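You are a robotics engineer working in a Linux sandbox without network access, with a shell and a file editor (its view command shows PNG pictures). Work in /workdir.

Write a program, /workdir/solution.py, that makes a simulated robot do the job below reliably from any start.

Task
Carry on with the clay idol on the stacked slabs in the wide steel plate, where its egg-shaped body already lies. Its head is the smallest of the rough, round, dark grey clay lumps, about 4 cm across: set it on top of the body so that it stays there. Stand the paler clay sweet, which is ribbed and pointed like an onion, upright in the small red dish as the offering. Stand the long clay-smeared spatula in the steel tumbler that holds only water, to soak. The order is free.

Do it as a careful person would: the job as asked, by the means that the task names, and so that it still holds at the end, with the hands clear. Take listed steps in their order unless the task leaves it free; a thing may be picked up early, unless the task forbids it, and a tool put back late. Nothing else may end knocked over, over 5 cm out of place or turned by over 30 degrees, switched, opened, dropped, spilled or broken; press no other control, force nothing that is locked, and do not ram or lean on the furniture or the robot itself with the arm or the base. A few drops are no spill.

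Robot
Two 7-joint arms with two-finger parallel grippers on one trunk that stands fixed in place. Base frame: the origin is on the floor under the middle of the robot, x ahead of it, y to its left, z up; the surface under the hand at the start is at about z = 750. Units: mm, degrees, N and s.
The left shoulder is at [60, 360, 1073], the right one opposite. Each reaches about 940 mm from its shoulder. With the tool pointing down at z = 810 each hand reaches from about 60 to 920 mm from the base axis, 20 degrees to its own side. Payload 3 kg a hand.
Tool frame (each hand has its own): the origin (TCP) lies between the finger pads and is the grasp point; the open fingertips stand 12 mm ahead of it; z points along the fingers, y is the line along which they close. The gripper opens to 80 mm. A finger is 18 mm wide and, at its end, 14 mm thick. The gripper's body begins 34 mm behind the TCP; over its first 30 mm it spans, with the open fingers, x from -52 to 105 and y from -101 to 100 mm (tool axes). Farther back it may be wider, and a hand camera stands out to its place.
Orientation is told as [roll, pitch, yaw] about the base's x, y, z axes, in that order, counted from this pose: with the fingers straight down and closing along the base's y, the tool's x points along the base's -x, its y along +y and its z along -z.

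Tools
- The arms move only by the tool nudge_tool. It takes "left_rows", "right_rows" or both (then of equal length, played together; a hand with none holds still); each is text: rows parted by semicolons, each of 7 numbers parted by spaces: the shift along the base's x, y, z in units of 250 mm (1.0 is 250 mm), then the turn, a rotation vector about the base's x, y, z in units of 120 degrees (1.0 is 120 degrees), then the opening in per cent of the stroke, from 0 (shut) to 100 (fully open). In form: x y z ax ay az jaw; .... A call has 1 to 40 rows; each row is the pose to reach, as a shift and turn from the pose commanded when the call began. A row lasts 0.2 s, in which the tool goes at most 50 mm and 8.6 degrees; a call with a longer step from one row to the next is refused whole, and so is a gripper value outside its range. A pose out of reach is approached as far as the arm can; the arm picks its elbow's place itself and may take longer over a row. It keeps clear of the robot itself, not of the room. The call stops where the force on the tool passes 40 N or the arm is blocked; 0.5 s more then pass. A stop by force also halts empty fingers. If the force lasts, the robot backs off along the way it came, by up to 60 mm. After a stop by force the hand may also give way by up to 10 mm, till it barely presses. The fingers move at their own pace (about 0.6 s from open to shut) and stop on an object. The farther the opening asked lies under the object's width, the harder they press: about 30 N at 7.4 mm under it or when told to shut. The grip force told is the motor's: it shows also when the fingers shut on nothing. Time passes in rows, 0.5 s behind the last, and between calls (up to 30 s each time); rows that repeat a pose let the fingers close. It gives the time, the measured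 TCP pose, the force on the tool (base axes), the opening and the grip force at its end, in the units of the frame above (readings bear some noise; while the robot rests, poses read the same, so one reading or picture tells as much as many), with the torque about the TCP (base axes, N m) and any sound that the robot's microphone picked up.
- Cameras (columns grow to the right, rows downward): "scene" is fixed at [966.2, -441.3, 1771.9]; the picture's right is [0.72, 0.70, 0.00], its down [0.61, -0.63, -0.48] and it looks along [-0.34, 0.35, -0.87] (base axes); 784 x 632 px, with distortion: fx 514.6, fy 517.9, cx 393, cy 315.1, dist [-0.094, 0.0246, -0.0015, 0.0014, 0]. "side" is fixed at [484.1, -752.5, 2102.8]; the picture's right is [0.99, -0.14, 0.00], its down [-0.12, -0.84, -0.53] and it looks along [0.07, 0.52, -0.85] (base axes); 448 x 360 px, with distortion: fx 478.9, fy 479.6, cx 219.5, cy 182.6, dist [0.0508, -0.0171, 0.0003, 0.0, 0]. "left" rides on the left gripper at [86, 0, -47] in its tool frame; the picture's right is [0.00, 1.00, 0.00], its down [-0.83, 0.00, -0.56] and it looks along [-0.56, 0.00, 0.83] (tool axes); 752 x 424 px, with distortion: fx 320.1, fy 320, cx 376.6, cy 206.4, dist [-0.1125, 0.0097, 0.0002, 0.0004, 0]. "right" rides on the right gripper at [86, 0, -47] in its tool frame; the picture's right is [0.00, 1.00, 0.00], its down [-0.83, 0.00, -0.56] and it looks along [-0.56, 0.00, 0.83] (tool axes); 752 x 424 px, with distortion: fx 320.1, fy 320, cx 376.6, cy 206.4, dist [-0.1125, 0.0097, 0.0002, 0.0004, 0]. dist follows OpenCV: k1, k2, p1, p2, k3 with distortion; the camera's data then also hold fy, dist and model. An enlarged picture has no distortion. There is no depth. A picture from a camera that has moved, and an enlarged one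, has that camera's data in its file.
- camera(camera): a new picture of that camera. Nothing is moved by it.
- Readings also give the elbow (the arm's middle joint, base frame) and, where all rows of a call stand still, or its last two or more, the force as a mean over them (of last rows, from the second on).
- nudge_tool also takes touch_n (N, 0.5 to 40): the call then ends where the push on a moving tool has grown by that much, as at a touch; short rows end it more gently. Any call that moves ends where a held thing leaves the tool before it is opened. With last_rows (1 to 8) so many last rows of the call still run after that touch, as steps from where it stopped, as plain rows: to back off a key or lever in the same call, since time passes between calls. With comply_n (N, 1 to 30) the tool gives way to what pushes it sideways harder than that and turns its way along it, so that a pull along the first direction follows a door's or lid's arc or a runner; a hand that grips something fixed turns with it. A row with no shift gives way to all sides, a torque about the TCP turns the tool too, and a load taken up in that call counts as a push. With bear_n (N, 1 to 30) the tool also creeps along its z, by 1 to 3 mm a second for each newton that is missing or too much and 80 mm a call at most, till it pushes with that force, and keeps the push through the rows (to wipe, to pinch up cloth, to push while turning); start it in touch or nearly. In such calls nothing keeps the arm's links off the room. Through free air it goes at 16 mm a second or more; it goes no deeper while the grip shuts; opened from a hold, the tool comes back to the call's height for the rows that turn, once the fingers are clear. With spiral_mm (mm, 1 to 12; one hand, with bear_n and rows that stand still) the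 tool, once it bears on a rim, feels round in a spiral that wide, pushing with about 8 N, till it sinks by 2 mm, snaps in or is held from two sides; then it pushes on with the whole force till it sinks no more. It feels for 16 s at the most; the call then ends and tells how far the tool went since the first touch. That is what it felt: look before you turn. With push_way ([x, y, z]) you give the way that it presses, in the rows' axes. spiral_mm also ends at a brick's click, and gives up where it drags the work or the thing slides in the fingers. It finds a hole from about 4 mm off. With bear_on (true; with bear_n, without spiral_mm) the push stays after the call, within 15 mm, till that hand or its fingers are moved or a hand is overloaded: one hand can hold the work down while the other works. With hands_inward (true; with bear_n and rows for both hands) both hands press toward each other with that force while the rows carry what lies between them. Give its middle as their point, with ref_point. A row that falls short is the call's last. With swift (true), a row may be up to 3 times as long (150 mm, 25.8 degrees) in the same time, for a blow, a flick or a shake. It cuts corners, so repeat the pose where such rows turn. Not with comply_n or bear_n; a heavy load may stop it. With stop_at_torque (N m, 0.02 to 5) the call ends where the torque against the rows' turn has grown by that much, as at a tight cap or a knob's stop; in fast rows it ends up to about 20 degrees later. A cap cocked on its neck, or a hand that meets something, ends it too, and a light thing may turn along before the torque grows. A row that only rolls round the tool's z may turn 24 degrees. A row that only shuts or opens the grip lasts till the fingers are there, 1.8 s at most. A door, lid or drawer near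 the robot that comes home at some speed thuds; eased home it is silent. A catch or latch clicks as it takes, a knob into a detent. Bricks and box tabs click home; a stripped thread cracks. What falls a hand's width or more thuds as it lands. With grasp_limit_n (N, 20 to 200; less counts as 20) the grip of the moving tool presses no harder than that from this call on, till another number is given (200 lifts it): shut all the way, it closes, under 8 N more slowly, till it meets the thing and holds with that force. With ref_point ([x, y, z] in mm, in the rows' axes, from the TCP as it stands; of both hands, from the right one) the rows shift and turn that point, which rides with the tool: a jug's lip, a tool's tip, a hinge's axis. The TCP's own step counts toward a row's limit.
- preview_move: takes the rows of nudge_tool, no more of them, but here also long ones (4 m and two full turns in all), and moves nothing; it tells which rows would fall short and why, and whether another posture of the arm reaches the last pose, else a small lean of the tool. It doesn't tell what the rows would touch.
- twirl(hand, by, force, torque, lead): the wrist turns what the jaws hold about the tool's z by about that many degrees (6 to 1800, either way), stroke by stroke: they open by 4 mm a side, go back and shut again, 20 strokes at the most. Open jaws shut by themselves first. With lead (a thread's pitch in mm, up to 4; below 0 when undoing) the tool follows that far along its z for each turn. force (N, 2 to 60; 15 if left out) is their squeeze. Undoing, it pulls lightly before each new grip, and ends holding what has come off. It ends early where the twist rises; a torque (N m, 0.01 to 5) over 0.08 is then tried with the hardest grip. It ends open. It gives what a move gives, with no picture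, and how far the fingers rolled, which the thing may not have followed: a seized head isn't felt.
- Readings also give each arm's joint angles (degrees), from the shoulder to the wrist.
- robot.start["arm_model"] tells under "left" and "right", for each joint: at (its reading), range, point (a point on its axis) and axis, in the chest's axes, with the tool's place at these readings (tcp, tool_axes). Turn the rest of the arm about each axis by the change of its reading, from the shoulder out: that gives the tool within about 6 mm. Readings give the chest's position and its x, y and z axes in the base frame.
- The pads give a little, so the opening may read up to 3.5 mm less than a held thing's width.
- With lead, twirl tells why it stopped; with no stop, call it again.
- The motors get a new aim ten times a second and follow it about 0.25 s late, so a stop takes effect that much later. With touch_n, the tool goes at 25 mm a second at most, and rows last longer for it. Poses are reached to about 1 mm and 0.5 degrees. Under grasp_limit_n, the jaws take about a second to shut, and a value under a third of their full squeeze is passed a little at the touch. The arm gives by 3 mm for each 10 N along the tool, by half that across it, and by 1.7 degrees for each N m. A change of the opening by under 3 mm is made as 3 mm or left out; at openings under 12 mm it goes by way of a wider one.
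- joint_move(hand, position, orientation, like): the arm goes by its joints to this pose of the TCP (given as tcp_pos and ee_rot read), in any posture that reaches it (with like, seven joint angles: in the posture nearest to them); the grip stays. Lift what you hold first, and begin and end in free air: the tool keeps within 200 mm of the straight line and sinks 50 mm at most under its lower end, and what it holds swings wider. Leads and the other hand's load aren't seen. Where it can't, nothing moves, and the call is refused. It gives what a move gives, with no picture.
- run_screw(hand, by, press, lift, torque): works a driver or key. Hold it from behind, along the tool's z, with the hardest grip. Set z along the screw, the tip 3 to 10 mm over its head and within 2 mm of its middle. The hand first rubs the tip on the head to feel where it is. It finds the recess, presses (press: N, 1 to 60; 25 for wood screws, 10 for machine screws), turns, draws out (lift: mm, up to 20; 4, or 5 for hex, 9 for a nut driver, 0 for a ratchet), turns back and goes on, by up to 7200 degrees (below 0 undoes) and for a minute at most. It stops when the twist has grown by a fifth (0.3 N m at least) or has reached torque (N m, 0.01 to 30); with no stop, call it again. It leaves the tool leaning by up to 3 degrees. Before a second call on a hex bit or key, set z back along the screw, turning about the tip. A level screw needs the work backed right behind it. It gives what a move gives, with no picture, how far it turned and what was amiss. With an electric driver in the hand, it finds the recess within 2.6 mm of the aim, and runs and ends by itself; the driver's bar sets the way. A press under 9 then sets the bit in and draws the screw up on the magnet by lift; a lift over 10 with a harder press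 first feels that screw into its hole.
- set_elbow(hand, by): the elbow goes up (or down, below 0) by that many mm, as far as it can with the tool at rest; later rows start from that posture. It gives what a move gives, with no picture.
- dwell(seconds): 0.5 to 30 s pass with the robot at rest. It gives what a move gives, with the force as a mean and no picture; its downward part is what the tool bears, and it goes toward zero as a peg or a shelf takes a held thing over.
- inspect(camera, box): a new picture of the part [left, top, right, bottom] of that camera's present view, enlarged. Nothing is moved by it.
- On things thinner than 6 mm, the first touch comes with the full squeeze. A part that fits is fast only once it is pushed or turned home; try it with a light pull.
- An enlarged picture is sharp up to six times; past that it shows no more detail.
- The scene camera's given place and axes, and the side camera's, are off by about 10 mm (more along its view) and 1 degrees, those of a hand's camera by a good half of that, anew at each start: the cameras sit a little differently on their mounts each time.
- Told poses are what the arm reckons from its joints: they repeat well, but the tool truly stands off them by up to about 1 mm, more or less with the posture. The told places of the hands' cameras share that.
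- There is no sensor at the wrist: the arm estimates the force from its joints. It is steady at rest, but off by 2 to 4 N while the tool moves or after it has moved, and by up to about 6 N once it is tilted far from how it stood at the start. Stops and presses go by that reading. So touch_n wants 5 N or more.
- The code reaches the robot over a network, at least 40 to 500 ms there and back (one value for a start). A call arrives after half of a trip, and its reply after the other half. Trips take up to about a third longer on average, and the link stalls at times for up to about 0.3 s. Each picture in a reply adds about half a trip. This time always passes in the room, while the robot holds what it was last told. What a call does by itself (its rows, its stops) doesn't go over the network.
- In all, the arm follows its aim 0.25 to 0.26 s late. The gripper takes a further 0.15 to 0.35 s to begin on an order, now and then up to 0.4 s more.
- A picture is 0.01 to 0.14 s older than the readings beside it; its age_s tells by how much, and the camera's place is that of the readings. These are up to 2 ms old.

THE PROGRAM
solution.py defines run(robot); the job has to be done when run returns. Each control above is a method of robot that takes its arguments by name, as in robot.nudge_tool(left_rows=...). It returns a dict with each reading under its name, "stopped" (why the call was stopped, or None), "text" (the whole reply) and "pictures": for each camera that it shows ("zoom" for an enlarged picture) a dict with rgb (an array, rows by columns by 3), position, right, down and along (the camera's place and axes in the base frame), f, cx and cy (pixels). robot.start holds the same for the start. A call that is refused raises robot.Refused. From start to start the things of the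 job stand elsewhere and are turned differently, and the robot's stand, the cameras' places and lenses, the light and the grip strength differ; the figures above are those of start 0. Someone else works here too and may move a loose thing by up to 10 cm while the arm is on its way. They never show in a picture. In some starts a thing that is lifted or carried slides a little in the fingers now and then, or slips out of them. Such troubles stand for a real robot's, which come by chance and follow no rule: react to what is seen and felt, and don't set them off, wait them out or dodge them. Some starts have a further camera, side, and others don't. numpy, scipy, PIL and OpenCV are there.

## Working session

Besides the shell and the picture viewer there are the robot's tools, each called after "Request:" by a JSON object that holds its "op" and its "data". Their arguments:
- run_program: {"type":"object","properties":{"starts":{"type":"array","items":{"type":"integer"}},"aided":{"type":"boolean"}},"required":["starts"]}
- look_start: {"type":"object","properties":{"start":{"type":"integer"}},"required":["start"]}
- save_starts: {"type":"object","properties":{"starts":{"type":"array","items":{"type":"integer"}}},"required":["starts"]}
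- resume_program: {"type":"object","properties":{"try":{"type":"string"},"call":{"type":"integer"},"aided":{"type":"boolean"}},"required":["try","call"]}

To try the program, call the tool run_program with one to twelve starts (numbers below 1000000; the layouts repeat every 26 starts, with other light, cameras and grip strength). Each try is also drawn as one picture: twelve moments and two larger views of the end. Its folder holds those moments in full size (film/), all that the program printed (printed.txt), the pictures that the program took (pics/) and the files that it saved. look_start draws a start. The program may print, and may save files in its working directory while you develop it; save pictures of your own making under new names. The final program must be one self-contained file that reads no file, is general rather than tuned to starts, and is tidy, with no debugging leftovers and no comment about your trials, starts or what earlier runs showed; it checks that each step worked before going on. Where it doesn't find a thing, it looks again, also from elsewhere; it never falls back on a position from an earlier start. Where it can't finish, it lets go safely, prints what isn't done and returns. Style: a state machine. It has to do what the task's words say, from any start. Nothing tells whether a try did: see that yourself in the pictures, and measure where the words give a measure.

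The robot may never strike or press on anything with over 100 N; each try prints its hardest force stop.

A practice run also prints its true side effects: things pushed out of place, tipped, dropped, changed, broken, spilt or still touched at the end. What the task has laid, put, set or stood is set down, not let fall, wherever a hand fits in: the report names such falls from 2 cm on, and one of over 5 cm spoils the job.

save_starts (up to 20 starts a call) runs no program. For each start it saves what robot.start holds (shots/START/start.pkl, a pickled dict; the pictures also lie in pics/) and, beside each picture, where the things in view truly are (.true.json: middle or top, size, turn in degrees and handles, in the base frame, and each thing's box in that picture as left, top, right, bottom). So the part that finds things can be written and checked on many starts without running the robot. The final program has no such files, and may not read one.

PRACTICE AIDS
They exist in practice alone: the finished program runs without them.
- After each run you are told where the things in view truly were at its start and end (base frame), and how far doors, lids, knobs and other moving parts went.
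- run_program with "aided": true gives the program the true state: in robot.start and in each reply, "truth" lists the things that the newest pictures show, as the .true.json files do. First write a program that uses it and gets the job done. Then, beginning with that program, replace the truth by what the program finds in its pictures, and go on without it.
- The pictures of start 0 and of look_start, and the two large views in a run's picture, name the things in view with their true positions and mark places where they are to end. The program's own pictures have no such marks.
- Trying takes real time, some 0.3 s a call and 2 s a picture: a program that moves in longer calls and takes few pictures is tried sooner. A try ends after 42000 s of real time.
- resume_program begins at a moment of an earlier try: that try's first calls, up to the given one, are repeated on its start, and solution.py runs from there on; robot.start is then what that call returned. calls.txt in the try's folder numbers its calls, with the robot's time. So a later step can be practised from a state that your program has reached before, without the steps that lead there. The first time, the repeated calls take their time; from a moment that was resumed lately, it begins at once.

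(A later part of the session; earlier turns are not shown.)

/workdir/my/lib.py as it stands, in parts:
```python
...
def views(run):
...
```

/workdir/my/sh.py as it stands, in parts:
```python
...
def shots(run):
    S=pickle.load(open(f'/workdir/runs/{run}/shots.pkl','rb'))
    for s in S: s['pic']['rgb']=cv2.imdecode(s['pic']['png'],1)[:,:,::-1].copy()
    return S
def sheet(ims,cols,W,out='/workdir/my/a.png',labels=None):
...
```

```bash
cd /workdir; cat my/parts/p6*.py; cat my/dev.py; cat my/ed.py my/sh.py my/lib.py
```

```text
# --------------------------------------------------------------------------- the state machine

class Plan(NamedTuple):
    errand: Errand
    hand: Hand
    grasp: Way
    relay: bool                          # only lay the thing down where it can be taken better


class Job:
    """Each state is a method that gives the next state; a setback leads to `recover`."""

    TRIES = 7                            # for each errand
    SETBACKS = 20                        # in all

    def __init__(self, robot):
        self.rig = Rig(robot)
        self.scene = Scene(self.rig)
        self.errands = [kind(self.scene) for kind in (SweetErrand, HeadErrand, SpatulaErrand)]
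        self.done = []
        self.count = Counter()
        self.plan = None
        self.grip = self.grasped_at = None

    def run(self):
        state = self.calibrate
        while state:
            try:
                state = state()
            except (Setback, self.rig.robot.Refused) as setback:
                print(f"setback in {state.__name__}: {setback}")
                self.count["setbacks"] += 1
                state = self.recover if self.count["setbacks"] < self.SETBACKS else self.finish

    def open_errands(self):
        return [errand for errand in self.errands
                if errand not in self.done and self.count[errand.name] < self.TRIES]

    # finding and planning

    def calibrate(self):
        for hand in self.rig.hands:
            if hand.mount is None:
                self.scene.calibrate(hand)
        return self.survey

    def survey(self):
        wanted = {name for errand in self.open_errands() for name in (errand.name, *errand.needs)}
        self.scene.survey(wanted)
        return self.choose

    def find_target(self):
        """The place for the thing in the hand has been lost from sight."""
        errand = self.plan.errand
        self.scene.survey(set(errand.needs))
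        if not self.scene.known() >= set(errand.needs):
            return self.lay_down
        errand.prepare()
        return self.deliver

    def choose(self):
        """Take up the first errand that can be done now; the spatula, which stands tall, comes last."""
        errands = self.open_errands()
        if not errands:
            return self.review
        errands = [errand for errand in errands if self.scene.known() >= {errand.name, *errand.needs}]
        choices = [(errand, relay) for relay in (False, True) for errand in errands]
        for errand, relay in sorted(choices, key=lambda choice: choice[0].name == "spatula"):
            errand.prepare()
            self.plan = self.find_plan(errand, relay)
            if self.plan:
                return self.approach
        self.count["searches"] += 1
        return self.survey if self.count["searches"] < 3 else self.review

    def find_plan(self, errand, relay):
        """A hand and a grasp from which that hand also gets the thing to its place."""
        grasps = errand.grasps()
        for hand in self.rig.nearest_first(errand.pose.place):
            tried = []
            for grasp, _ in hand.rank(grasps, Setting(errand.opening, None, (errand.name,), PARKED)):
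                tool = grasp.poses[-1]
                grip = tool.inverse() @ errand.pose
                kind = np.r_[tool.axes[2], (tool.place - errand.pose.place) @ tool.axes / 100]
                if any(np.abs(kind - other).max() < 0.02 for other in tried):
                    continue
                tried.append(kind)
                ways = errand.resting_places(grip, tool) if relay else errand.deliveries(grip, tool)
                if ways and hand.can_do(ways, errand.setting(grip, () if relay else errand.beside_target)):
                    return Plan(errand, hand, grasp, relay)
                if len(tried) >= 10:
                    break
        return None

    # an errand

    def approach(self):
        """Go down around the thing, checking on the way that nothing has been moved."""
        errand, hand, grasp, _ = self.plan
        setting = Setting(ignore=(errand.name,))
        planned = errand.pose
        hand.glide(opening=errand.opening)
        hand.go([grasp], setting)
        for stage in (1, 2):
            view = hand.look()
            self.scene.watch_neighbours(view, errand.name)
            if not self.scene.follow(view, errand.name):
                raise Setback(f"the {errand.name} is not where it was")
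            poses = [errand.pose @ planned.inverse() @ pose for pose in grasp.poses[stage:]]
            if not hand.can_glide(poses, setting):
                raise Setback(f"the way to the {errand.name} is not free")
            hand.creep(poses[0])
        return self.grasp

    def grasp(self):
        errand, hand = self.plan[:2]
        self.count[errand.name] += 1
        errand.close(hand)
        if not errand.is_held(hand):
            raise Setback(f"the fingers did not get the {errand.name}")
        self.grip = hand.pose.inverse() @ errand.pose
        self.grip.place[1] -= (self.grip.apply(SHAPES[errand.name].balls[0, :3]))[1]
        self.grasped_at = hand.pose
        hand.load = errand.load(self.grip)
        self.scene.forget(errand.name)
        self.count["mishaps in hand"] = 0
        hand.move(hand.pose.shifted(12 * UP), pace=6)
        hand.withdraw(30)
        return self.lay_down if self.plan.relay else self.deliver

    def deliver(self):
        errand, hand = self.plan[:2]
        way = hand.go(errand.deliveries(self.grip, self.grasped_at), Setting(ignore=errand.beside_target))
        if not errand.is_held(hand):
            raise Setback(f"the {errand.name} has slipped out")
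        errand.set_down(hand, way)
        return self.verify

    def lay_down(self):
        errand, hand = self.plan[:2]
        way = hand.go(errand.resting_places(self.grip, self.grasped_at))
        hand.creep(way.poses[1])
        errand.lower(hand, way.poses[2], early=16)
        errand.let_go(hand)
        self.scene.note(errand.name, hand.pose @ self.grip)
        hand.withdraw(40)
        return self.survey

    def verify(self):
        errand, hand = self.plan[:2]
        hand.withdraw(0)
        self.rig.call("dwell", seconds=2)
        if not errand.is_done():
            raise Setback(errand.duty)
        self.done.append(errand)
        return self.choose

    # trouble and the end

    def recover(self):
        """Get the hands into free air. A thing still held is tried twice more, then laid down."""
        for hand in self.rig.hands:
            hand.pose = hand.measured()
        if self.plan:
            errand, hand = self.plan[:2]
            if len(hand.load) and errand.is_held(hand):
                self.count["mishaps in hand"] += 1
                hand.withdraw(0)
                again = self.count["mishaps in hand"] < 3 and not self.plan.relay
                return self.find_target if again else self.lay_down
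            hand.load = NO_LOAD
            hand.glide(opening=errand.opening)
            hand.withdraw(30)
            self.plan = None
        self.rig.call("dwell", seconds=2)
        return self.calibrate

    def review(self):
        """What was done earlier has to hold still."""
        self.count["reviews"] += 1
        for errand in self.done[:-1] if self.count["reviews"] < 3 else ():
            if not errand.is_done():
                self.done.remove(errand)
                raise Setback(errand.duty)
        return self.finish

    def finish(self):
        for hand in self.rig.hands:
            try:
                hand.park()
            except (Setback, self.rig.robot.Refused) as setback:
                print(setback)
        for errand in self.errands:
            if errand not in self.done:
                print(f"not done: {errand.duty}")
        return None


def run(robot):
    Job(robot).run()


# ---- dev hooks
import sys, pickle, traceback, time
HELD=[None,None]; TRUTH={}; SH=[]; ST=['']
NAMES=dict(head='small stock lump',sweet='dry clay modak',dish='red diya',tumbler='rinsing tumbler',spatula='clay spatula',body='clay ball',plate='wide steel plate',vase='tall vase')
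def _c(t): return np.array(t.get('centre',t.get('top')),float)
def take_truth(r,rig=None):
    for x in r.get('truth') or []:
        o=TRUTH.get(x['name']); TRUTH[x['name']]=x
        if o and x['name'] in NAMES.values() and not (rig and any(len(h.load) for h in rig.hands) and x['name']==NAMES.get(HELD[0])) and np.linalg.norm(_c(o)-_c(x))>3: print('      T',x['name'],_c(o),'->',_c(x),x.get('yaw'),x.get('tilt'))
def _call(self,control,**a):
    r=getattr(self.robot,control)(**a); self.reply={**self.reply,**r}; take_truth(r,self)
    if control in('joint_move','nudge_tool'):
        h=a.get('hand') or ('left' if 'left_rows' in a else 'right')
        extra={k:v for k,v in a.items() if k in('touch_n','grasp_limit_n')}
        print('%.1f'%r['t'],control[:5],h,r[h+'_tcp_pos'],r[h+'_ee_rot'],'F',r[h+'_contact_force'],'w',r[h+'_width'],r[h+'_grip_force'],extra or '',('STOP '+r['stopped'][:150]) if r['stopped'] else '', np.round(r[h+'_joint angles']).astype(int) if control=='joint_move' else '')
    for hand in self.hands:
        if len(hand.load) and HELD[0] and any(x['name']==NAMES[HELD[0]] for x in r.get('truth') or []):
            p=hand.measured().inverse().apply(_t(HELD[0]))
            if HELD[1] is None or np.linalg.norm(p-HELD[1])>2.5: print('      INHAND',HELD[0],p.round(1),'' if HELD[1] is None else 'SLID'); HELD[1]=p
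    if 'sound' in r.get('text','').lower() or 'thud' in r.get('text',''): print('   SOUND',r['text'][-200:].replace('\n',' '))
    return r['stopped']
Rig.call=_call
_view=Hand.view
def view_(self,control,key,table=None,**a):
    v=_view(self,control,key,table,**a); pic=dict(self.rig.reply['pictures'][key]); pic['png']=cv2.imencode('.png',pic.pop('rgb')[:,:,::-1])[1]
    f=sys._getframe(2); tag=[]
    while f and len(tag)<3: tag.append(f.f_code.co_name); f=f.f_back
    SH.append(dict(tag='<'.join(tag),zoom=key=='zoom',side=self.side,pic=pic,pose=tuple(v.tool),width=v.width,blockers=v.blockers,table=v.table,mount=self.mount,truth=dict(TRUTH),t=self.rig.reply['t'])); print('   pic',len(SH)-1,self.side,key,tag[0]); return v
Hand.view=view_
def _err(n,pose):
    t=TRUTH.get(NAMES[n])
    if not t: return ''
    if n=='spatula': return np.round([*(pose.apply([102,0,0])-_c(t))[:2],(bearing(pose.axes[:,0])-t['yaw']+180)%360-180],1)
    return np.round((pose.apply([0,0,22 if n=='sweet' else 0])-_c(t))[:2],1),round(tilt(pose.axes[:,2])),t.get('tilt')
_note=Scene.note
def note_(self,n,pose): _note(self,n,pose); print('   NOTE',n,pose.place.round(),'err',_err(n,pose))
Scene.note=note_
def _log(name,show):
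    f=globals()[name]
    def g(*a,**k):
        r=f(*a,**k); print('   ',name,show(r,*a)); return r
    globals()[name]=g
def _t(n): return _c(TRUTH[NAMES[n]]) if NAMES[n] in TRUTH else np.zeros(3)
_log('find_mount',lambda r,*a:(round(r[0],2),r[1].round(1))); _log('find_bounds',lambda r,*a:r); _log('find_plate',lambda r,*a:(round(r[0],2),(r[1]-_t('plate'))[:2].round()))
_log('find_vase',lambda r,*a:None if r is None else (r-_t('vase'))[:2].round()); _log('ribs',lambda r,*a:(round(r[0],3),r[1].round()))
_log('scan',lambda r,v,s,*a:([k for k in SHAPES if SHAPES[k] is s],[(round(m,2),*p.place[:2].round().astype(int).tolist()) for m,p in r]))
_log('find_summit',lambda r,*a:((r.top-at(_t('body'),0)).round(1),r.area,round(bearing(r.lengthwise))))
_log('find_again',lambda r,v,s:(round(r[0],2),r[1].round(1),'err',(s.top+r[1]-_t('body'))[:2].round(1)))
for _n in('calibrate','find_target','survey','choose','approach','grasp','deliver','lay_down','verify','recover','review','finish'):
    def _w(f):
        def g(self):
            if f.__name__=='grasp': HELD[:]=[self.plan.errand.name,None]
            print('STATE',f.__name__,(self.plan.errand.name,self.plan.hand.side,self.plan.relay) if self.plan else '','cpu %.0f'%time.process_time()); sys.stdout.flush(); return f(self)
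        g.__name__=f.__name__; return g
    setattr(Job,_n,_w(getattr(Job,_n)))
def run(robot):
    out=sys.stdout; sys.stdout=open('log.txt','w')
    try: take_truth(robot.start); Job(robot).run()
    except Exception: traceback.print_exc(file=sys.stdout)
    finally:
        sys.stdout.close(); sys.stdout=out; pickle.dump(SH,open('shots.pkl','wb'))
        for l in open('log.txt'):
            if l.startswith(('setback','not done','Traceback')) or 'Error' in l: print(l.strip()[:110])
def sub(f,a,b,n=1):
    p='/workdir/my/parts/'+f if f[0]=='p' else '/workdir/my/'+f; s=open(p).read(); assert s.count(a)>=1,(f,a); open(p,'w').write(s.replace(a,b) if n==0 else s.replace(a,b,n))
def span(f,a,z,b):
    p='/workdir/my/parts/'+f if f[0]=='p' else '/workdir/my/'+f; s=open(p).read(); i=s.index(a); j=s.index(z,i) if z else len(s); open(p,'w').write(s[:i]+b+s[j:])
P0,P1,P2,P3,P4,P5,P6='p0_head.py p1_kin.py p2_hand.py p3_sight.py p4_scene.py p5_errands.py p6_job.py'.split()
import pickle, cv2, numpy as np, sys
def shots(run):
    S=pickle.load(open(f'/workdir/runs/{run}/shots.pkl','rb'))
    for s in S: s['pic']['rgb']=cv2.imdecode(s['pic']['png'],1)[:,:,::-1].copy()
    return S
def sheet(ims,cols,W,out='/workdir/my/a.png',labels=None):
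    o=[]
    for k,i in enumerate(ims):
        i=np.ascontiguousarray(i)
        if i.dtype!=np.uint8: i=np.clip(i*(255 if i.max()<=1.01 else 1),0,255).astype(np.uint8)
        if i.ndim==2: i=np.dstack([i]*3)
        i=cv2.resize(i[:,:,::-1],(W,int(i.shape[0]*W/i.shape[1])),interpolation=cv2.INTER_AREA if i.shape[1]>W else cv2.INTER_CUBIC)
        if labels: cv2.putText(i,str(labels[k]),(3,14),0,.45,(0,255,255),1)
        o.append(i)
    H=max(i.shape[0] for i in o); o=[np.pad(i,((0,H-i.shape[0]),(0,0),(0,0))) for i in o]
    while len(o)%cols: o.append(np.zeros_like(o[0]))
    cv2.imwrite(out,np.vstack([np.hstack(o[k:k+cols]) for k in range(0,len(o),cols)]))
if __name__=='__main__':
    S=shots(sys.argv[1]); S=[s for s in S if len(sys.argv)<5 or any(t in s['tag'] for t in sys.argv[4:])]
    sheet([s['pic']['rgb'] for s in S],int(sys.argv[2]),int(sys.argv[3]),labels=[s['tag'] for s in S])
import sys; sys.path.insert(0,'/workdir/my')
import glob, os, time
from sh import *
for f in sorted(glob.glob('/workdir/my/parts/p[0-9]_*.py')): exec(compile(open(f).read(),f,'exec'))
MOUNT_AXES=np.array([[0,1,0],[-.8269,0,-.5623],[-.5623,0,.8269]])
def oldviews(run):
    V=[]
    for s in shots(run):
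        p=s['pic']; A=np.array([p['right'],p['down'],p['along']]).T@MOUNT_AXES; tool=Pose(p['position']-A@LENS,A)
        own=finger_balls(s['width'])+[0,0,0,3]
        v=View(p,tool,s['width'],np.c_[tool.apply(own[:,:3]),own[:,3]],tab if s['zoom'] else None); tab=v.table
        v.tag,v.zoom,v.side,v.truth=s['tag'],s['zoom'],s['side'],s['truth']; V.append(v)
    for side in('left','right'):
        m=find_mount([v for v in V if v.side==side and not v.zoom and 'held' not in v.tag and v.width>50][:5])[1]
        for v in V:
            if v.side==side: v.seat(m)
    return V
NAMES=dict(head='small stock lump',sweet='dry clay modak',dish='red diya',tumbler='rinsing tumbler',spatula='clay spatula',body='clay ball',plate='wide steel plate',vase='tall vase')
def TC(truth,n):
    t=truth.get(NAMES[n]); return None if t is None else np.array(t.get('centre',t.get('top')),float)
def err(truth,n,pose):
    c=TC(truth,n)
    if c is None: return None
    if n=='spatula': return np.round([*(pose.apply([102,0,0])-c)[:2],(bearing(pose.axes[:,0])-truth[NAMES[n]]['yaw']+180)%360-180],1)
    return np.round((pose.place-c)[:2],1)
def views(run):
    V=[]
    for s in shots(run):
        v=View(s['pic'],Pose(*s['pose']),s['width'],s['blockers'],s['table'])
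        v.tag,v.zoom,v.side,v.truth,v.t=s['tag'],s['zoom'],s['side'],s['truth'],s['t']; v.mount=s.get('mount'); V.append(v)
    for side in('left','right'):
        m=V[-1].mount if 0 else next((v.mount for v in V if v.side==side and v.mount is not None),None)
        if m is None: m=find_mount([v for v in V[:5] if v.side==side and not v.zoom])[1]
        for v in V:
            if v.side==side: v.seat(m); v.m=m
    return V
```

```bash
cd /workdir; grep -n "pic 12[0-9]\|STOP\|setback" runs/011_start8/log.txt | head -30; python - <<'E'
import sys; sys.path.insert(0,'my')
from sh import *
S=shots('011_start8')
print(len(S))
for k,s in enumerate(S):
    if 'watch' in s['tag']: print(k,s['tag'],s['side'],s['pose'][0])
E
ls runs/011_start8 runs/011_start8/film
```

```text
103:setback in verify: the sweet does not stand in the red dish
158:setback in grasp: the fingers did not get the sweet
210:240.6 nudge right [427.8, -430.8, 803.5] [-0.1, -0.1, -135.1] F [-2.4, 1.2, 10.6] w 13.8 25.1  STOP stopped in row 3 (right hand): the held thing left the tool; the commanded pose is now the measured one 
212:setback in grasp: stopped in row 3 (right hand): the held thing left the tool; the commanded pose is now the measured one
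266:298.6 nudge right [428.6, -431.0, 822.7] [0.2, -0.1, -135.1] F [0.7, 0.7, -1.4] w 0.0 0.0  STOP stopped in row 3 (right hand): the held thing left the tool; the commanded pose is now the measured one 
268:setback in grasp: stopped in row 3 (right hand): the held thing left the tool; the commanded pose is now the measured one
322:353.5 nudge right [428.6, -432.0, 822.1] [0.0, 0.1, -135.0] F [-0.1, 0.9, -1.2] w 3.2 0.1  STOP stopped in row 3 (right hand): the held thing left the tool; the commanded pose is now the measured one 
324:setback in grasp: stopped in row 3 (right hand): the held thing left the tool; the commanded pose is now the measured one
378:408.3 nudge right [428.7, -432.4, 824.2] [-0.1, 0.0, -134.9] F [-0.1, 1.4, -1.2] w 0.0 34.9  STOP stopped in row 3 (right hand): the held thing left the tool; the commanded pose is now the measured one 
380:setback in grasp: stopped in row 3 (right hand): the held thing left the tool; the commanded pose is now the measured one
434:464.0 nudge right [428.2, -433.5, 822.1] [0.2, 0.2, -135.0] F [0.6, 0.4, -0.7] w 0.0 30.5  STOP stopped in row 3 (right hand): the held thing left the tool; the commanded pose is now the measured one 
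436:setback in grasp: stopped in row 3 (right hand): the held thing left the tool; the commanded pose is now the measured one
522:562.0 nudge right [680.5, 58.7, 833.3] [0.0, 20.0, -29.9] F [0.9, 0.5, 0.4] w 40.5 4.0 {'touch_n': 5} STOP stopped in row 8 (right hand): the force on the tool changed by as much as was asked; the commanded pose now lies on the row's line, as far along as t 
545:   pic 120 left zoom stereo
552:   pic 121 left left approach
557:   pic 122 left left approach
575:   pic 123 right right watch
578:638.9 nudge left [347.2, -122.3, 950.5] [2.7, -84.8, -152.7] F [2.0, -2.4, 2.6] w 10.2 45.5 {'touch_n': 8.0} STOP stopped in row 11 (left hand): the force on the tool changed by as much as was asked; the commanded pose now lies on the row's line, as far along as t 
579:setback in deliver: stopped in row 11 (left hand): the force on the tool changed by as much as was asked; the commanded pose now lies on the row's line, as far along as the tool got
584:   pic 124 right right survey
588:   pic 125 left left survey
590:   pic 126 right right survey
592:   pic 127 left left survey
594:   pic 128 left left survey
602:   pic 129 right right watch
605:679.1 nudge left [342.8, -110.3, 950.2] [-1.9, -85.1, -163.0] F [2.1, 0.1, 1.3] w 10.2 45.1 {'touch_n': 8.0} STOP stopped in row 11 (left hand): the force on the tool changed by as much as was asked; the commanded pose now lies on the row's line, as far along as t 
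606:setback in deliver: stopped in row 11 (left hand): the force on the tool changed by as much as was asked; the commanded pose now lies on the row's line, as far along as the tool got
646:737.7 nudge left [342.0, -109.8, 950.5] [-0.6, -85.1, -164.3] F [1.3, -0.2, 3.8] w 10.0 44.8 {'touch_n': 8.0} STOP stopped in row 11 (left hand): the force on the tool changed by as much as was asked; the commanded pose now lies on the row's line, as far along as t 
647:setback in deliver: stopped in row 11 (left hand): the force on the tool changed by as much as was asked; the commanded pose now lies on the row's line, as far along as the tool got
158
123 watch<set_down<deliver right [ 246.6 -178.7 1144.8]
129 watch<set_down<deliver right [ 231.6  -88.5 1144.9]
140 watch<set_down<deliver right [ 226.9  -97.7 1145.2]
148 watch<set_down<deliver right [ 380.  -257.8 1145.1]
runs/011_start8:
calls.txt
film
film.png
log.txt
pics
printed.txt
shots.pkl
solution.py

runs/011_start8/film:
00_0s.png
01_40s.png
02_75s.png
03_100s.png
04_152s.png
05_210s.png
06_293s.png
07_408s.png
08_562s.png
09_659s.png
10_774s.png
11_873s.png
```

```bash
cd /workdir; python - <<'E'
import sys; sys.path.insert(0,'my')
from lib import *
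V=views('011_start8')
ims=[]
for k in (123,129,140,148):
    v=V[k]; im=v.rgb.copy()
    im=cv2.resize(im,None,fx=2,fy=2,interpolation=cv2.INTER_CUBIC)
    B=v.blockers
    ims.append(im)
sheet(ims,2,900,labels=[123,129,140,148])
E
```

```text
(no output)
```

View /workdir/my/a.png

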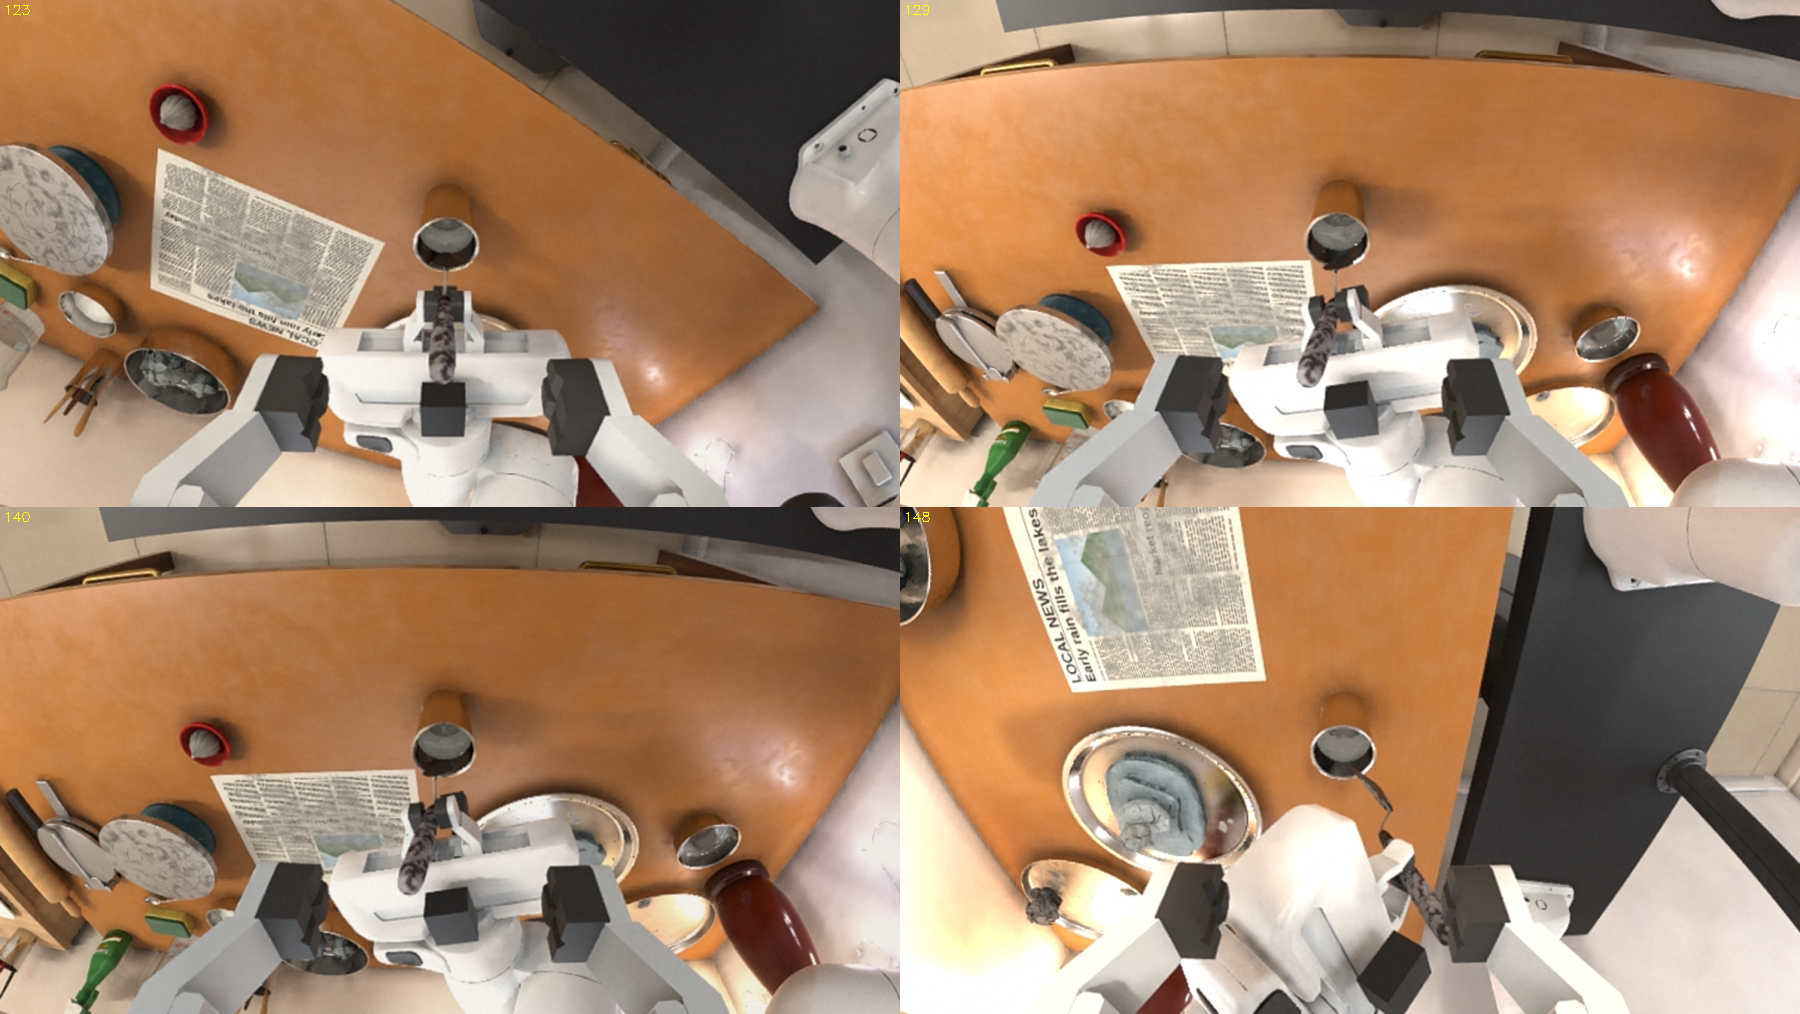

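```bash
cd /workdir; for f in runs/01[01]_start*/log.txt; do echo == $f; grep -n "INHAND" $f | awk '{$1=$1};1' | cut -c1-70 | tail -14; done 2>/dev/null | head -120; grep -n "INHAND spatula" -B3 runs/011_start3/log.txt | cut -c1-160 | head -50
```

```text
== runs/010_start1/log.txt
== runs/010_start4/log.txt
== runs/011_start0/log.txt
69: INHAND sweet [-2.7 -0.3 -0.7]
83: INHAND sweet [-1.8 -1.2 9.5] SLID
140: INHAND head [ 0.8 -0.6 2.4]
152: INHAND head [ 2. 0.6 -0.2] SLID
154: INHAND head [ 4.8 -0.6 -4.3] SLID
157: INHAND head [ 2.5 -0.5 -1.8] SLID
196: INHAND spatula [31.6 0.2 25.5]
210: INHAND spatula [36.2 1.7 40.1] SLID
== runs/011_start2/log.txt
121: INHAND sweet [ 1.5 -0.8 4.5]
136: INHAND sweet [-4.4 -0.3 11.4] SLID
== runs/011_start3/log.txt
409: INHAND sweet [-3.5 0.1 -0.8]
419: INHAND sweet [-96.3 -56.8 244.1] SLID
497: INHAND head [-2.8 -0.8 2.6]
509: INHAND head [-3.1 -0.5 -0.4] SLID
511: INHAND head [-3.2 -0.8 -3.6] SLID
514: INHAND head [-7.4 -1.6 -1.5] SLID
550: INHAND sweet [-15. 0.5 3.4]
560: INHAND sweet [ 22.5 -2.4 -11. ] SLID
610: INHAND sweet [-6.7 0.3 -4.7]
620: INHAND sweet [-15. -0.2 7.3] SLID
660: INHAND spatula [32.6 0.3 25.9]
665: INHAND spatula [33. -0.6 23.4] SLID
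667: INHAND spatula [30.5 -0.1 20. ] SLID
677: INHAND spatula [38.1 4.2 38.8] SLID
== runs/011_start5/log.txt
65: INHAND sweet [-2.2 0.3 0. ]
81: INHAND sweet [ 0.8 -2.4 10.8] SLID
142: INHAND head [-1.1 1.3 2.7]
159: INHAND head [-1.1 1.5 -0.1] SLID
197: INHAND spatula [30.8 -0.3 25.2]
214: INHAND spatula [35.5 -1.1 42.2] SLID
== runs/011_start6/log.txt
83: INHAND sweet [-4.5 -0.3 -1. ]
97: INHAND sweet [ 8.3 -5.2 7.1] SLID
583: INHAND head [-3.1 0.1 1.4]
596: INHAND head [-2.4 1.1 -0.9] SLID
637: INHAND spatula [31.3 -0.2 25.7]
653: INHAND spatula [34.1 -2.7 42.7] SLID
== runs/011_start7/log.txt
80: INHAND sweet [-1.3 -0.2 -0.4]
94: INHAND sweet [-3.2 -0.4 10.1] SLID
150: INHAND head [-1.6 -1.4 2.9]
162: INHAND head [-3. -1.3 -8.1] SLID
== runs/011_start8/log.txt
267: INHAND sweet [-3.9 0.1 44.7] SLID
321: INHAND sweet [-2.1 0.5 24.1]
323: INHAND sweet [-2.6 0.3 44.1] SLID
377: INHAND sweet [-2.1 0.2 24.8]
379: INHAND sweet [-2.3 0. 46.2] SLID
433: INHAND sweet [-2.4 0.3 24.2]
435: INHAND sweet [-2.1 0.1 44.1] SLID
512: INHAND head [-2.6 -1.5 1.7]
524: INHAND head [-1.9 -1.4 -0.8] SLID
527: INHAND head [ 0.8 1.5 -0. ] SLID
565: INHAND spatula [14.6 0.5 -0.9]
657: INHAND spatula [14.9 -2. -0.6] SLID
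698: INHAND spatula [31.4 -0.7 25.9]
713: INHAND spatula [32.8 -4.4 42.6] SLID
== runs/011_start9/log.txt
67: INHAND sweet [-2.3 0.8 -0.6]
80: INHAND sweet [-8.5 0.8 8.7] SLID
657-STATE grasp ('spatula', 'left', False) cpu 104
658-635.4 nudge left [445.7, 376.4, 767.6] [-0.1, 35.1, -32.6] F [1.4, -1.6, 2.9] w 12.4 36.7 {'grasp_limit_n': 45}  
659-636.7 nudge left [445.9, 376.4, 779.4] [-0.1, 35.1, -32.6] F [1.0, -0.4, 2.1] w 12.4 37.1   
660:      INHAND spatula [32.6  0.3 25.9] 
--
662-639.8 nudge left [460.6, 367.4, 876.5] [-0.1, 35.0, -32.6] F [1.7, -0.8, 2.0] w 12.4 37.0   
663-STATE deliver ('spatula', 'left', False) cpu 104
664-643.3 joint left [758.9, 297.4, 1199.1] [-7.5, -32.1, -4.4] F [-1.7, -1.3, 1.1] w 12.2 36.6   [  6   8  -2 100  12  40 -10]
665:      INHAND spatula [33.  -0.6 23.4] SLID
666-646.0 joint left [427.8, -244.8, 1017.0] [-0.1, -40.5, -74.9] F [-1.8, -1.4, 0.5] w 11.9 37.0   [ 24  24  36 116   3   6 -25]
667:      INHAND spatula [30.5 -0.1 20. ] SLID
--
674-658.0 nudge left [429.1, -244.0, 931.6] [-0.1, -40.5, -74.9] F [-2.6, -3.7, 0.7] w 11.9 36.3 {'touch_n': 8.0}  
675-662.2 nudge left [426.1, -234.6, 900.3] [-0.1, -40.5, -74.9] F [-1.4, -2.3, 1.2] w 11.9 36.8 {'touch_n': 5}  
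676-663.7 nudge left [426.0, -234.7, 900.3] [-0.1, -40.5, -74.9] F [-1.4, -2.1, 1.4] w 17.8 0.0   
677:      INHAND spatula [38.1  4.2 38.8] SLID
```

```bash
cd /workdir; ls runs | tr '\n' ' ' | sed 's/_start/:/g'; python - <<'E'
import sys,glob; sys.path.insert(0,'my')
from sh import *
import collections
for r in sorted(glob.glob('runs/009*'))[:12]:
    try: S=shots(r[5:])
    except Exception as e: continue
    print(r,[(k,s['tag'],round(s['width'])) for k,s in enumerate(S) if s['width']<20])
E
```

```text
003:0 004:7 005:11 006:1 007:0 007:1 007:10 007:11 007:2 007:3 007:4 007:5 007:6 007:7 007:8 007:9 008:6 008:7 009:0 009:4 009:8 010:1 010:4 011:0 011:2 011:3 011:5 011:6 011:7 011:8 011:9 012:0 012:1 012:5 012:6 012:8 runs/009_start0 [(25, 'grip spat', 13), (26, 'held spat', 13), (27, 'over spat', 13), (28, 'in spat', 13), (29, 'low spat', 13)]
runs/009_start4 [(34, 'grip spat', 12), (35, 'held spat', 12), (36, 'over spat', 12), (37, 'in spat', 12), (38, 'low spat', 12)]
runs/009_start8 []
```

```bash
cd /workdir; python - <<'E'
import sys,glob; sys.path.insert(0,'my')
from sh import *
ims=[];L=[]
for r,ks in (('009_start0',(25,26,27,29)),('009_start4',(34,36))):
    S=shots(r)
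    for k in ks: ims.append(S[k]['pic']['rgb']); L.append(r+S[k]['tag'])
sheet(ims,3,600,labels=L)
E
```

```text
(no output)
```

View /workdir/my/a.png

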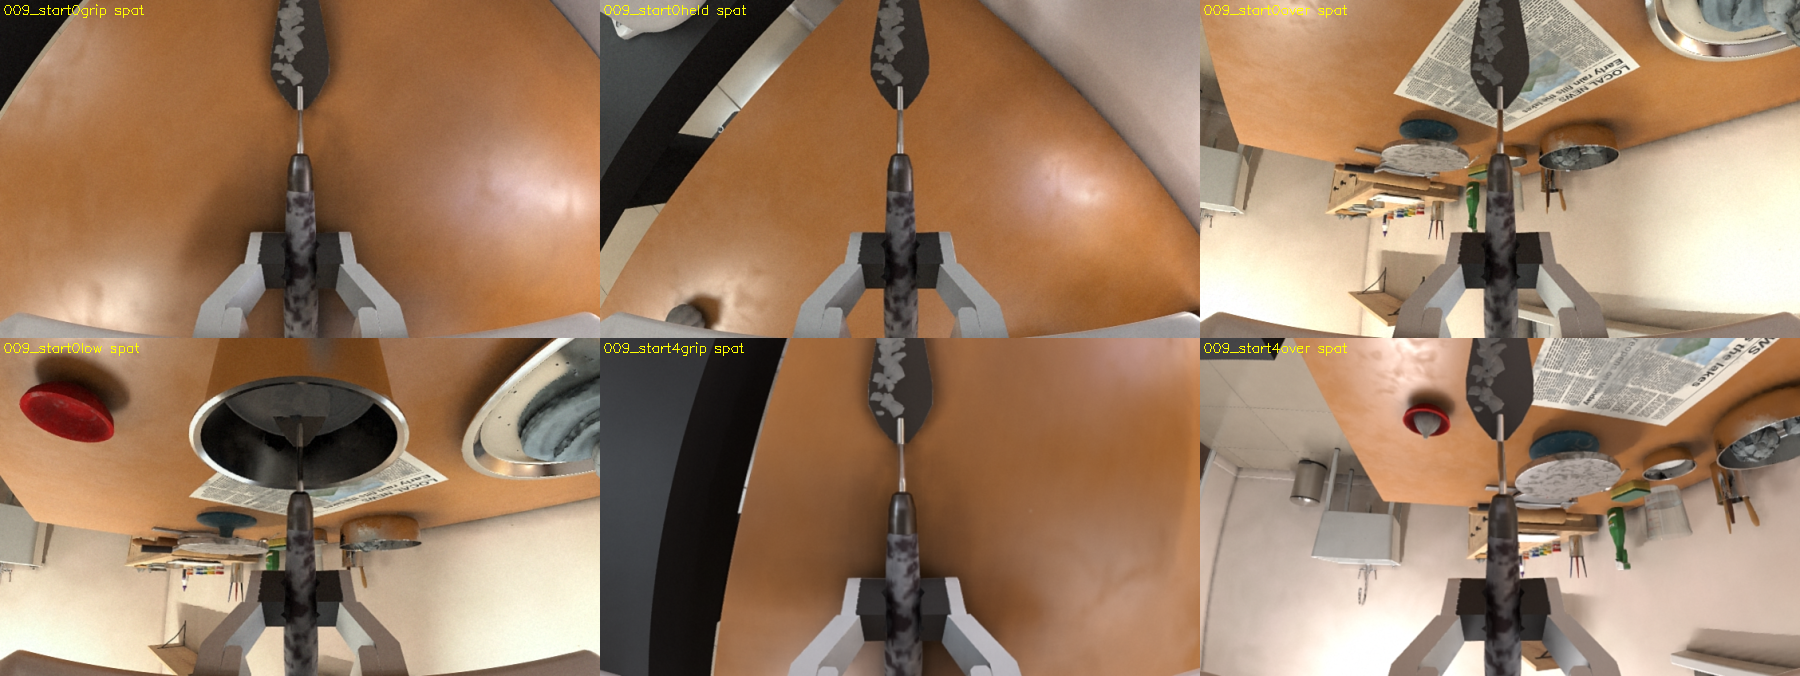

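```bash
cd /workdir; sed -n 405,424p runs/011_start3/log.txt | cut -c1-190; sed -n 545,575p runs/011_start3/log.txt | cut -c1-150; cat runs/011_start3/printed.txt | tail -5; sed -n 150,175p runs/011_start7/log.txt | cut -c1-150
```

```text
364.5 nudge left [421.4, 208.7, 771.7] [0.0, -0.1, 15.1] F [-1.1, -1.7, 2.1] w 55.6 0.1 {'touch_n': 8.0}  
STATE grasp ('sweet', 'left', False) cpu 60
366.6 nudge left [421.6, 208.2, 771.8] [0.0, -0.1, 15.0] F [-0.8, -1.7, 0.8] w 34.7 21.7 {'grasp_limit_n': 25}  
367.9 nudge left [421.6, 208.0, 783.2] [0.0, -0.1, 15.0] F [-1.4, -0.7, -0.5] w 34.7 21.9   
      INHAND sweet [-3.5  0.1 -0.8] 
369.3 nudge left [421.5, 207.9, 813.3] [0.0, 0.0, 15.0] F [-0.2, -1.5, 1.0] w 34.7 22.6   
371.1 nudge left [422.4, 208.1, 880.5] [0.0, -0.1, 15.0] F [-1.0, -0.2, 1.3] w 34.7 21.3   
STATE deliver ('sweet', 'left', False) cpu 60
setback in deliver: the left arm finds no free way
STATE recover ('sweet', 'left', False) cpu 60
STATE find_target ('sweet', 'left', False) cpu 60
373.1 joint right [428.3, -199.6, 1101.2] [-0.3, 25.0, 0.0] F [3.1, 0.1, 1.1] w 79.9 0.2   [ 18 -12   1 125   8  91  18]
   pic 88 right right survey
375.6 joint left [444.2, 199.0, 1031.7] [-0.2, 18.1, 5.1] F [0.0, -2.0, 1.7] w 23.4 0.0  STOP stopped (left hand): the held thing left the tool; the commanded pose is now the measured one [ 
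      INHAND sweet [-96.3 -56.8 244.1] SLID
   SOUND 5, -0.1, 1073.2] chest axes: [[1.0, 0.0, 0.0005], [0.0, 1.0, 0.0001], [-0.0005, -0.0001, 1.0]] heard: thud stopped (left hand): the held thing left the tool; the commanded pose is n
setback in find_target: stopped (left hand): the held thing left the tool; the commanded pose is now the measured one
STATE recover ('sweet', 'left', False) cpu 61
      T dry clay modak [465. 143. 770.] -> [479. 139. 763.] 80.0 113
377.1 nudge left [444.0, 199.1, 1030.6] [-0.1, 17.9, 4.7] F [0.8, -0.9, 0.7] w 56.5 0.0   
   NOTE sweet [457. 140. 775.] err (array([-3. ,  0.3]), 118, 113)
499.2 nudge left [468.6, 139.2, 774.9] [0.0, 35.0, -2.5] F [0.5, -1.7, 3.7] w 56.3 0.0 {'touch_n': 8.0}  
STATE grasp ('sweet', 'left', True) cpu 86
501.5 nudge left [468.7, 139.3, 775.0] [0.0, 35.0, -2.5] F [0.6, -1.6, 3.8] w 35.3 22.0 {'grasp_limit_n': 25}  
502.8 nudge left [468.7, 139.9, 787.4] [0.0, 35.0, -2.5] F [0.7, -0.6, 1.1] w 35.3 21.7   
      INHAND sweet [-15.    0.5   3.4] 
504.2 nudge left [486.2, 139.1, 812.1] [0.0, 35.0, -2.5] F [0.3, -1.8, 1.2] w 35.3 21.9   
505.9 nudge left [485.5, 139.0, 884.3] [0.1, 35.0, -2.5] F [0.4, -2.2, 1.4] w 35.3 22.0   
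STATE lay_down ('sweet', 'left', True) cpu 86
509.1 joint left [479.4, 114.3, 915.6] [-17.7, 28.5, -37.0] F [-0.4, -1.8, 1.2] w 35.3 21.9   [ -9  24  37 115   0  76  -3]
511.6 joint left [458.2, 55.5, 901.2] [-28.4, -6.2, -105.6] F [-0.7, -1.6, 1.2] w 35.3 21.6   [ -4  25  38 117   0  69 -71]
514.1 joint left [428.3, -0.6, 888.3] [-0.3, -24.9, 177.8] F [0.2, -2.0, 0.9] w 35.3 22.2   [   2   25   40  119   -1   61 -140]
519.0 nudge left [428.5, -0.6, 788.9] [-0.3, -24.9, 177.9] F [-0.7, -1.4, 1.4] w 35.3 22.2 {'touch_n': 8.0}  
521.3 nudge left [428.6, -0.3, 774.0] [-0.3, -24.9, 177.9] F [-0.8, -0.3, 2.5] w 35.3 21.7 {'touch_n': 5}  
523.3 nudge left [428.9, -0.3, 773.6] [-0.2, -25.1, 177.5] F [-1.6, -2.0, 2.0] w 41.2 0.0   
      INHAND sweet [ 22.5  -2.4 -11. ] SLID
524.6 nudge left [428.9, -0.3, 773.6] [-0.2, -25.1, 177.5] F [-1.6, -2.1, 2.1] w 56.2 0.1   
   NOTE sweet [434.  -1. 763.] err (array([-38.4,  -0.8]), 58, 41)
526.0 nudge left [445.8, -0.8, 809.7] [-0.2, -25.1, 177.5] F [0.8, -2.1, 1.7] w 56.2 0.1   
527.7 nudge left [445.6, -1.1, 877.0] [-0.2, -25.1, 177.5] F [0.3, -2.3, 1.2] w 56.2 0.0   
STATE survey ('sweet', 'left', True) cpu 87
530.4 joint left [524.7, 168.6, 1051.2] [-9.1, 5.5, -91.5] F [0.1, -0.7, 2.2] w 56.2 0.1   [ -1  -1  24 120  -2  71 -68]
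533.0 joint left [467.1, 324.5, 1238.2] [-0.6, -5.0, 0.0] F [-0.5, 0.1, 1.0] w 56.2 0.0   [  5 -30   0 125   0  80   5]
534.7 joint right [428.0, -199.5, 1100.6] [0.0, 24.9, 0.0] F [1.0, -0.8, -0.4] w 79.9 0.1   [ 18 -12   1 125   8  90  18]
   pic 124 right right survey
537.3 joint left [427.8, 200.7, 1101.0] [0.1, 24.9, 0.1] F [0.1, -2.6, 1.4] w 56.2 0.0   [ 19 -12   1 125   8  91  18]
   pic 125 left left survey
539.5 joint right [428.1, -471.2, 1101.2] [0.3, 24.9, -0.1] F [1.9, -1.1, 1.0] w 79.9 0.0   [ -8 -14  -5 127  -6  92 -12]
   pic 126 right right survey
541.4 joint left [464.7, 360.6, 1106.8] [0.0, 20.1, 0.2] F [0.0, -2.2, 1.6] w 56.2 0.1   [  6 -14  -6 126  -1  88   1]
   pic 127 left left survey
setback in deliver: the left arm finds no free way
setback in deliver: the left arm finds no free way
setback in deliver: the left arm finds no free way
setback in find_target: stopped (left hand): the held thing left the tool; the commanded pose is now the measu
not done: the sweet does not stand in the red dish
      INHAND head [-1.6 -1.4  2.9] 
148.9 nudge right [443.0, -71.3, 811.2] [0.1, 0.1, 44.9] F [0.3, -0.5, -1.4] w 45.0 4.4   
150.5 nudge right [443.3, -71.6, 879.4] [0.1, 0.1, 44.9] F [-0.1, -2.3, -1.1] w 45.0 4.5   
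STATE deliver ('head', 'right', False) cpu 26
153.0 joint right [609.5, -10.5, 902.0] [0.6, 0.4, 14.5] F [1.2, 0.8, -1.5] w 45.0 4.6   [ 32  29   1 104   0  48  18]
154.9 joint right [731.0, 7.6, 910.0] [-0.1, -0.1, -14.9] F [-0.4, 0.5, 1.8] w 45.0 4.5   [30 50 -2 66  2 64 43]
157.5 nudge right [731.1, 7.1, 864.9] [-0.1, -0.1, -14.9] F [0.1, -0.2, -0.5] w 45.0 4.2 {'touch_n': 8.0}  
   pic 38 right right set_down
   pic 39 right zoom set_down
    find_again (0.71, array([-0.1, -0.2,  0. ]), 'err', array([0.7, 1.2]))
160.2 nudge right [730.9, 6.9, 842.3] [-0.1, -0.1, -14.9] F [-0.2, -0.2, -1.2] w 45.0 4.3 {'touch_n': 8.0}  
163.0 nudge right [730.4, 7.0, 823.9] [-0.1, -0.1, -14.9] F [-1.2, -0.5, 1.6] w 44.2 1.4 {'touch_n': 5}  
      INHAND head [-3.  -1.3 -8.1] SLID
setback in deliver: the head did not meet the body
STATE recover ('head', 'right', False) cpu 27
164.4 nudge right [730.6, 6.8, 877.9] [-0.1, -0.1, -14.9] F [-0.7, -1.4, -0.2] w 44.2 1.6   
STATE find_target ('head', 'right', False) cpu 27
167.2 joint right [427.6, -200.5, 1101.1] [0.1, 25.0, -0.1] F [2.4, -0.1, -0.8] w 44.2 1.5   [ 26 -12  -6 125   7  90  19]
   pic 40 right right survey
169.6 joint left [463.3, 211.8, 1219.3] [-1.7, 4.8, -0.4] F [-1.1, 0.9, 0.3] w 55.9 0.1   [ 12 -21   6 118   5  87  16]
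171.4 joint left [428.1, 200.0, 1101.2] [0.0, 25.0, 0.1] F [-1.6, 0.3, 2.2] w 55.9 0.0   [ 19 -12   0 125   8  91  18]
   pic 41 left left survey
174.2 joint right [427.9, -470.0, 1101.1] [0.0, 25.0, 0.0] F [1.5, -0.9, -0.5] w 44.2 1.7   [  2 -15 -14 127  -8  92 -10]
   pic 42 right right survey
176.4 joint left [465.0, 358.5, 1106.4] [-0.1, 20.0, -0.2] F [-0.9, 0.8, -1.1] w 55.9 0.0   [  6 -14  -6 126  -1  88   1]
   pic 43 left left survey
```

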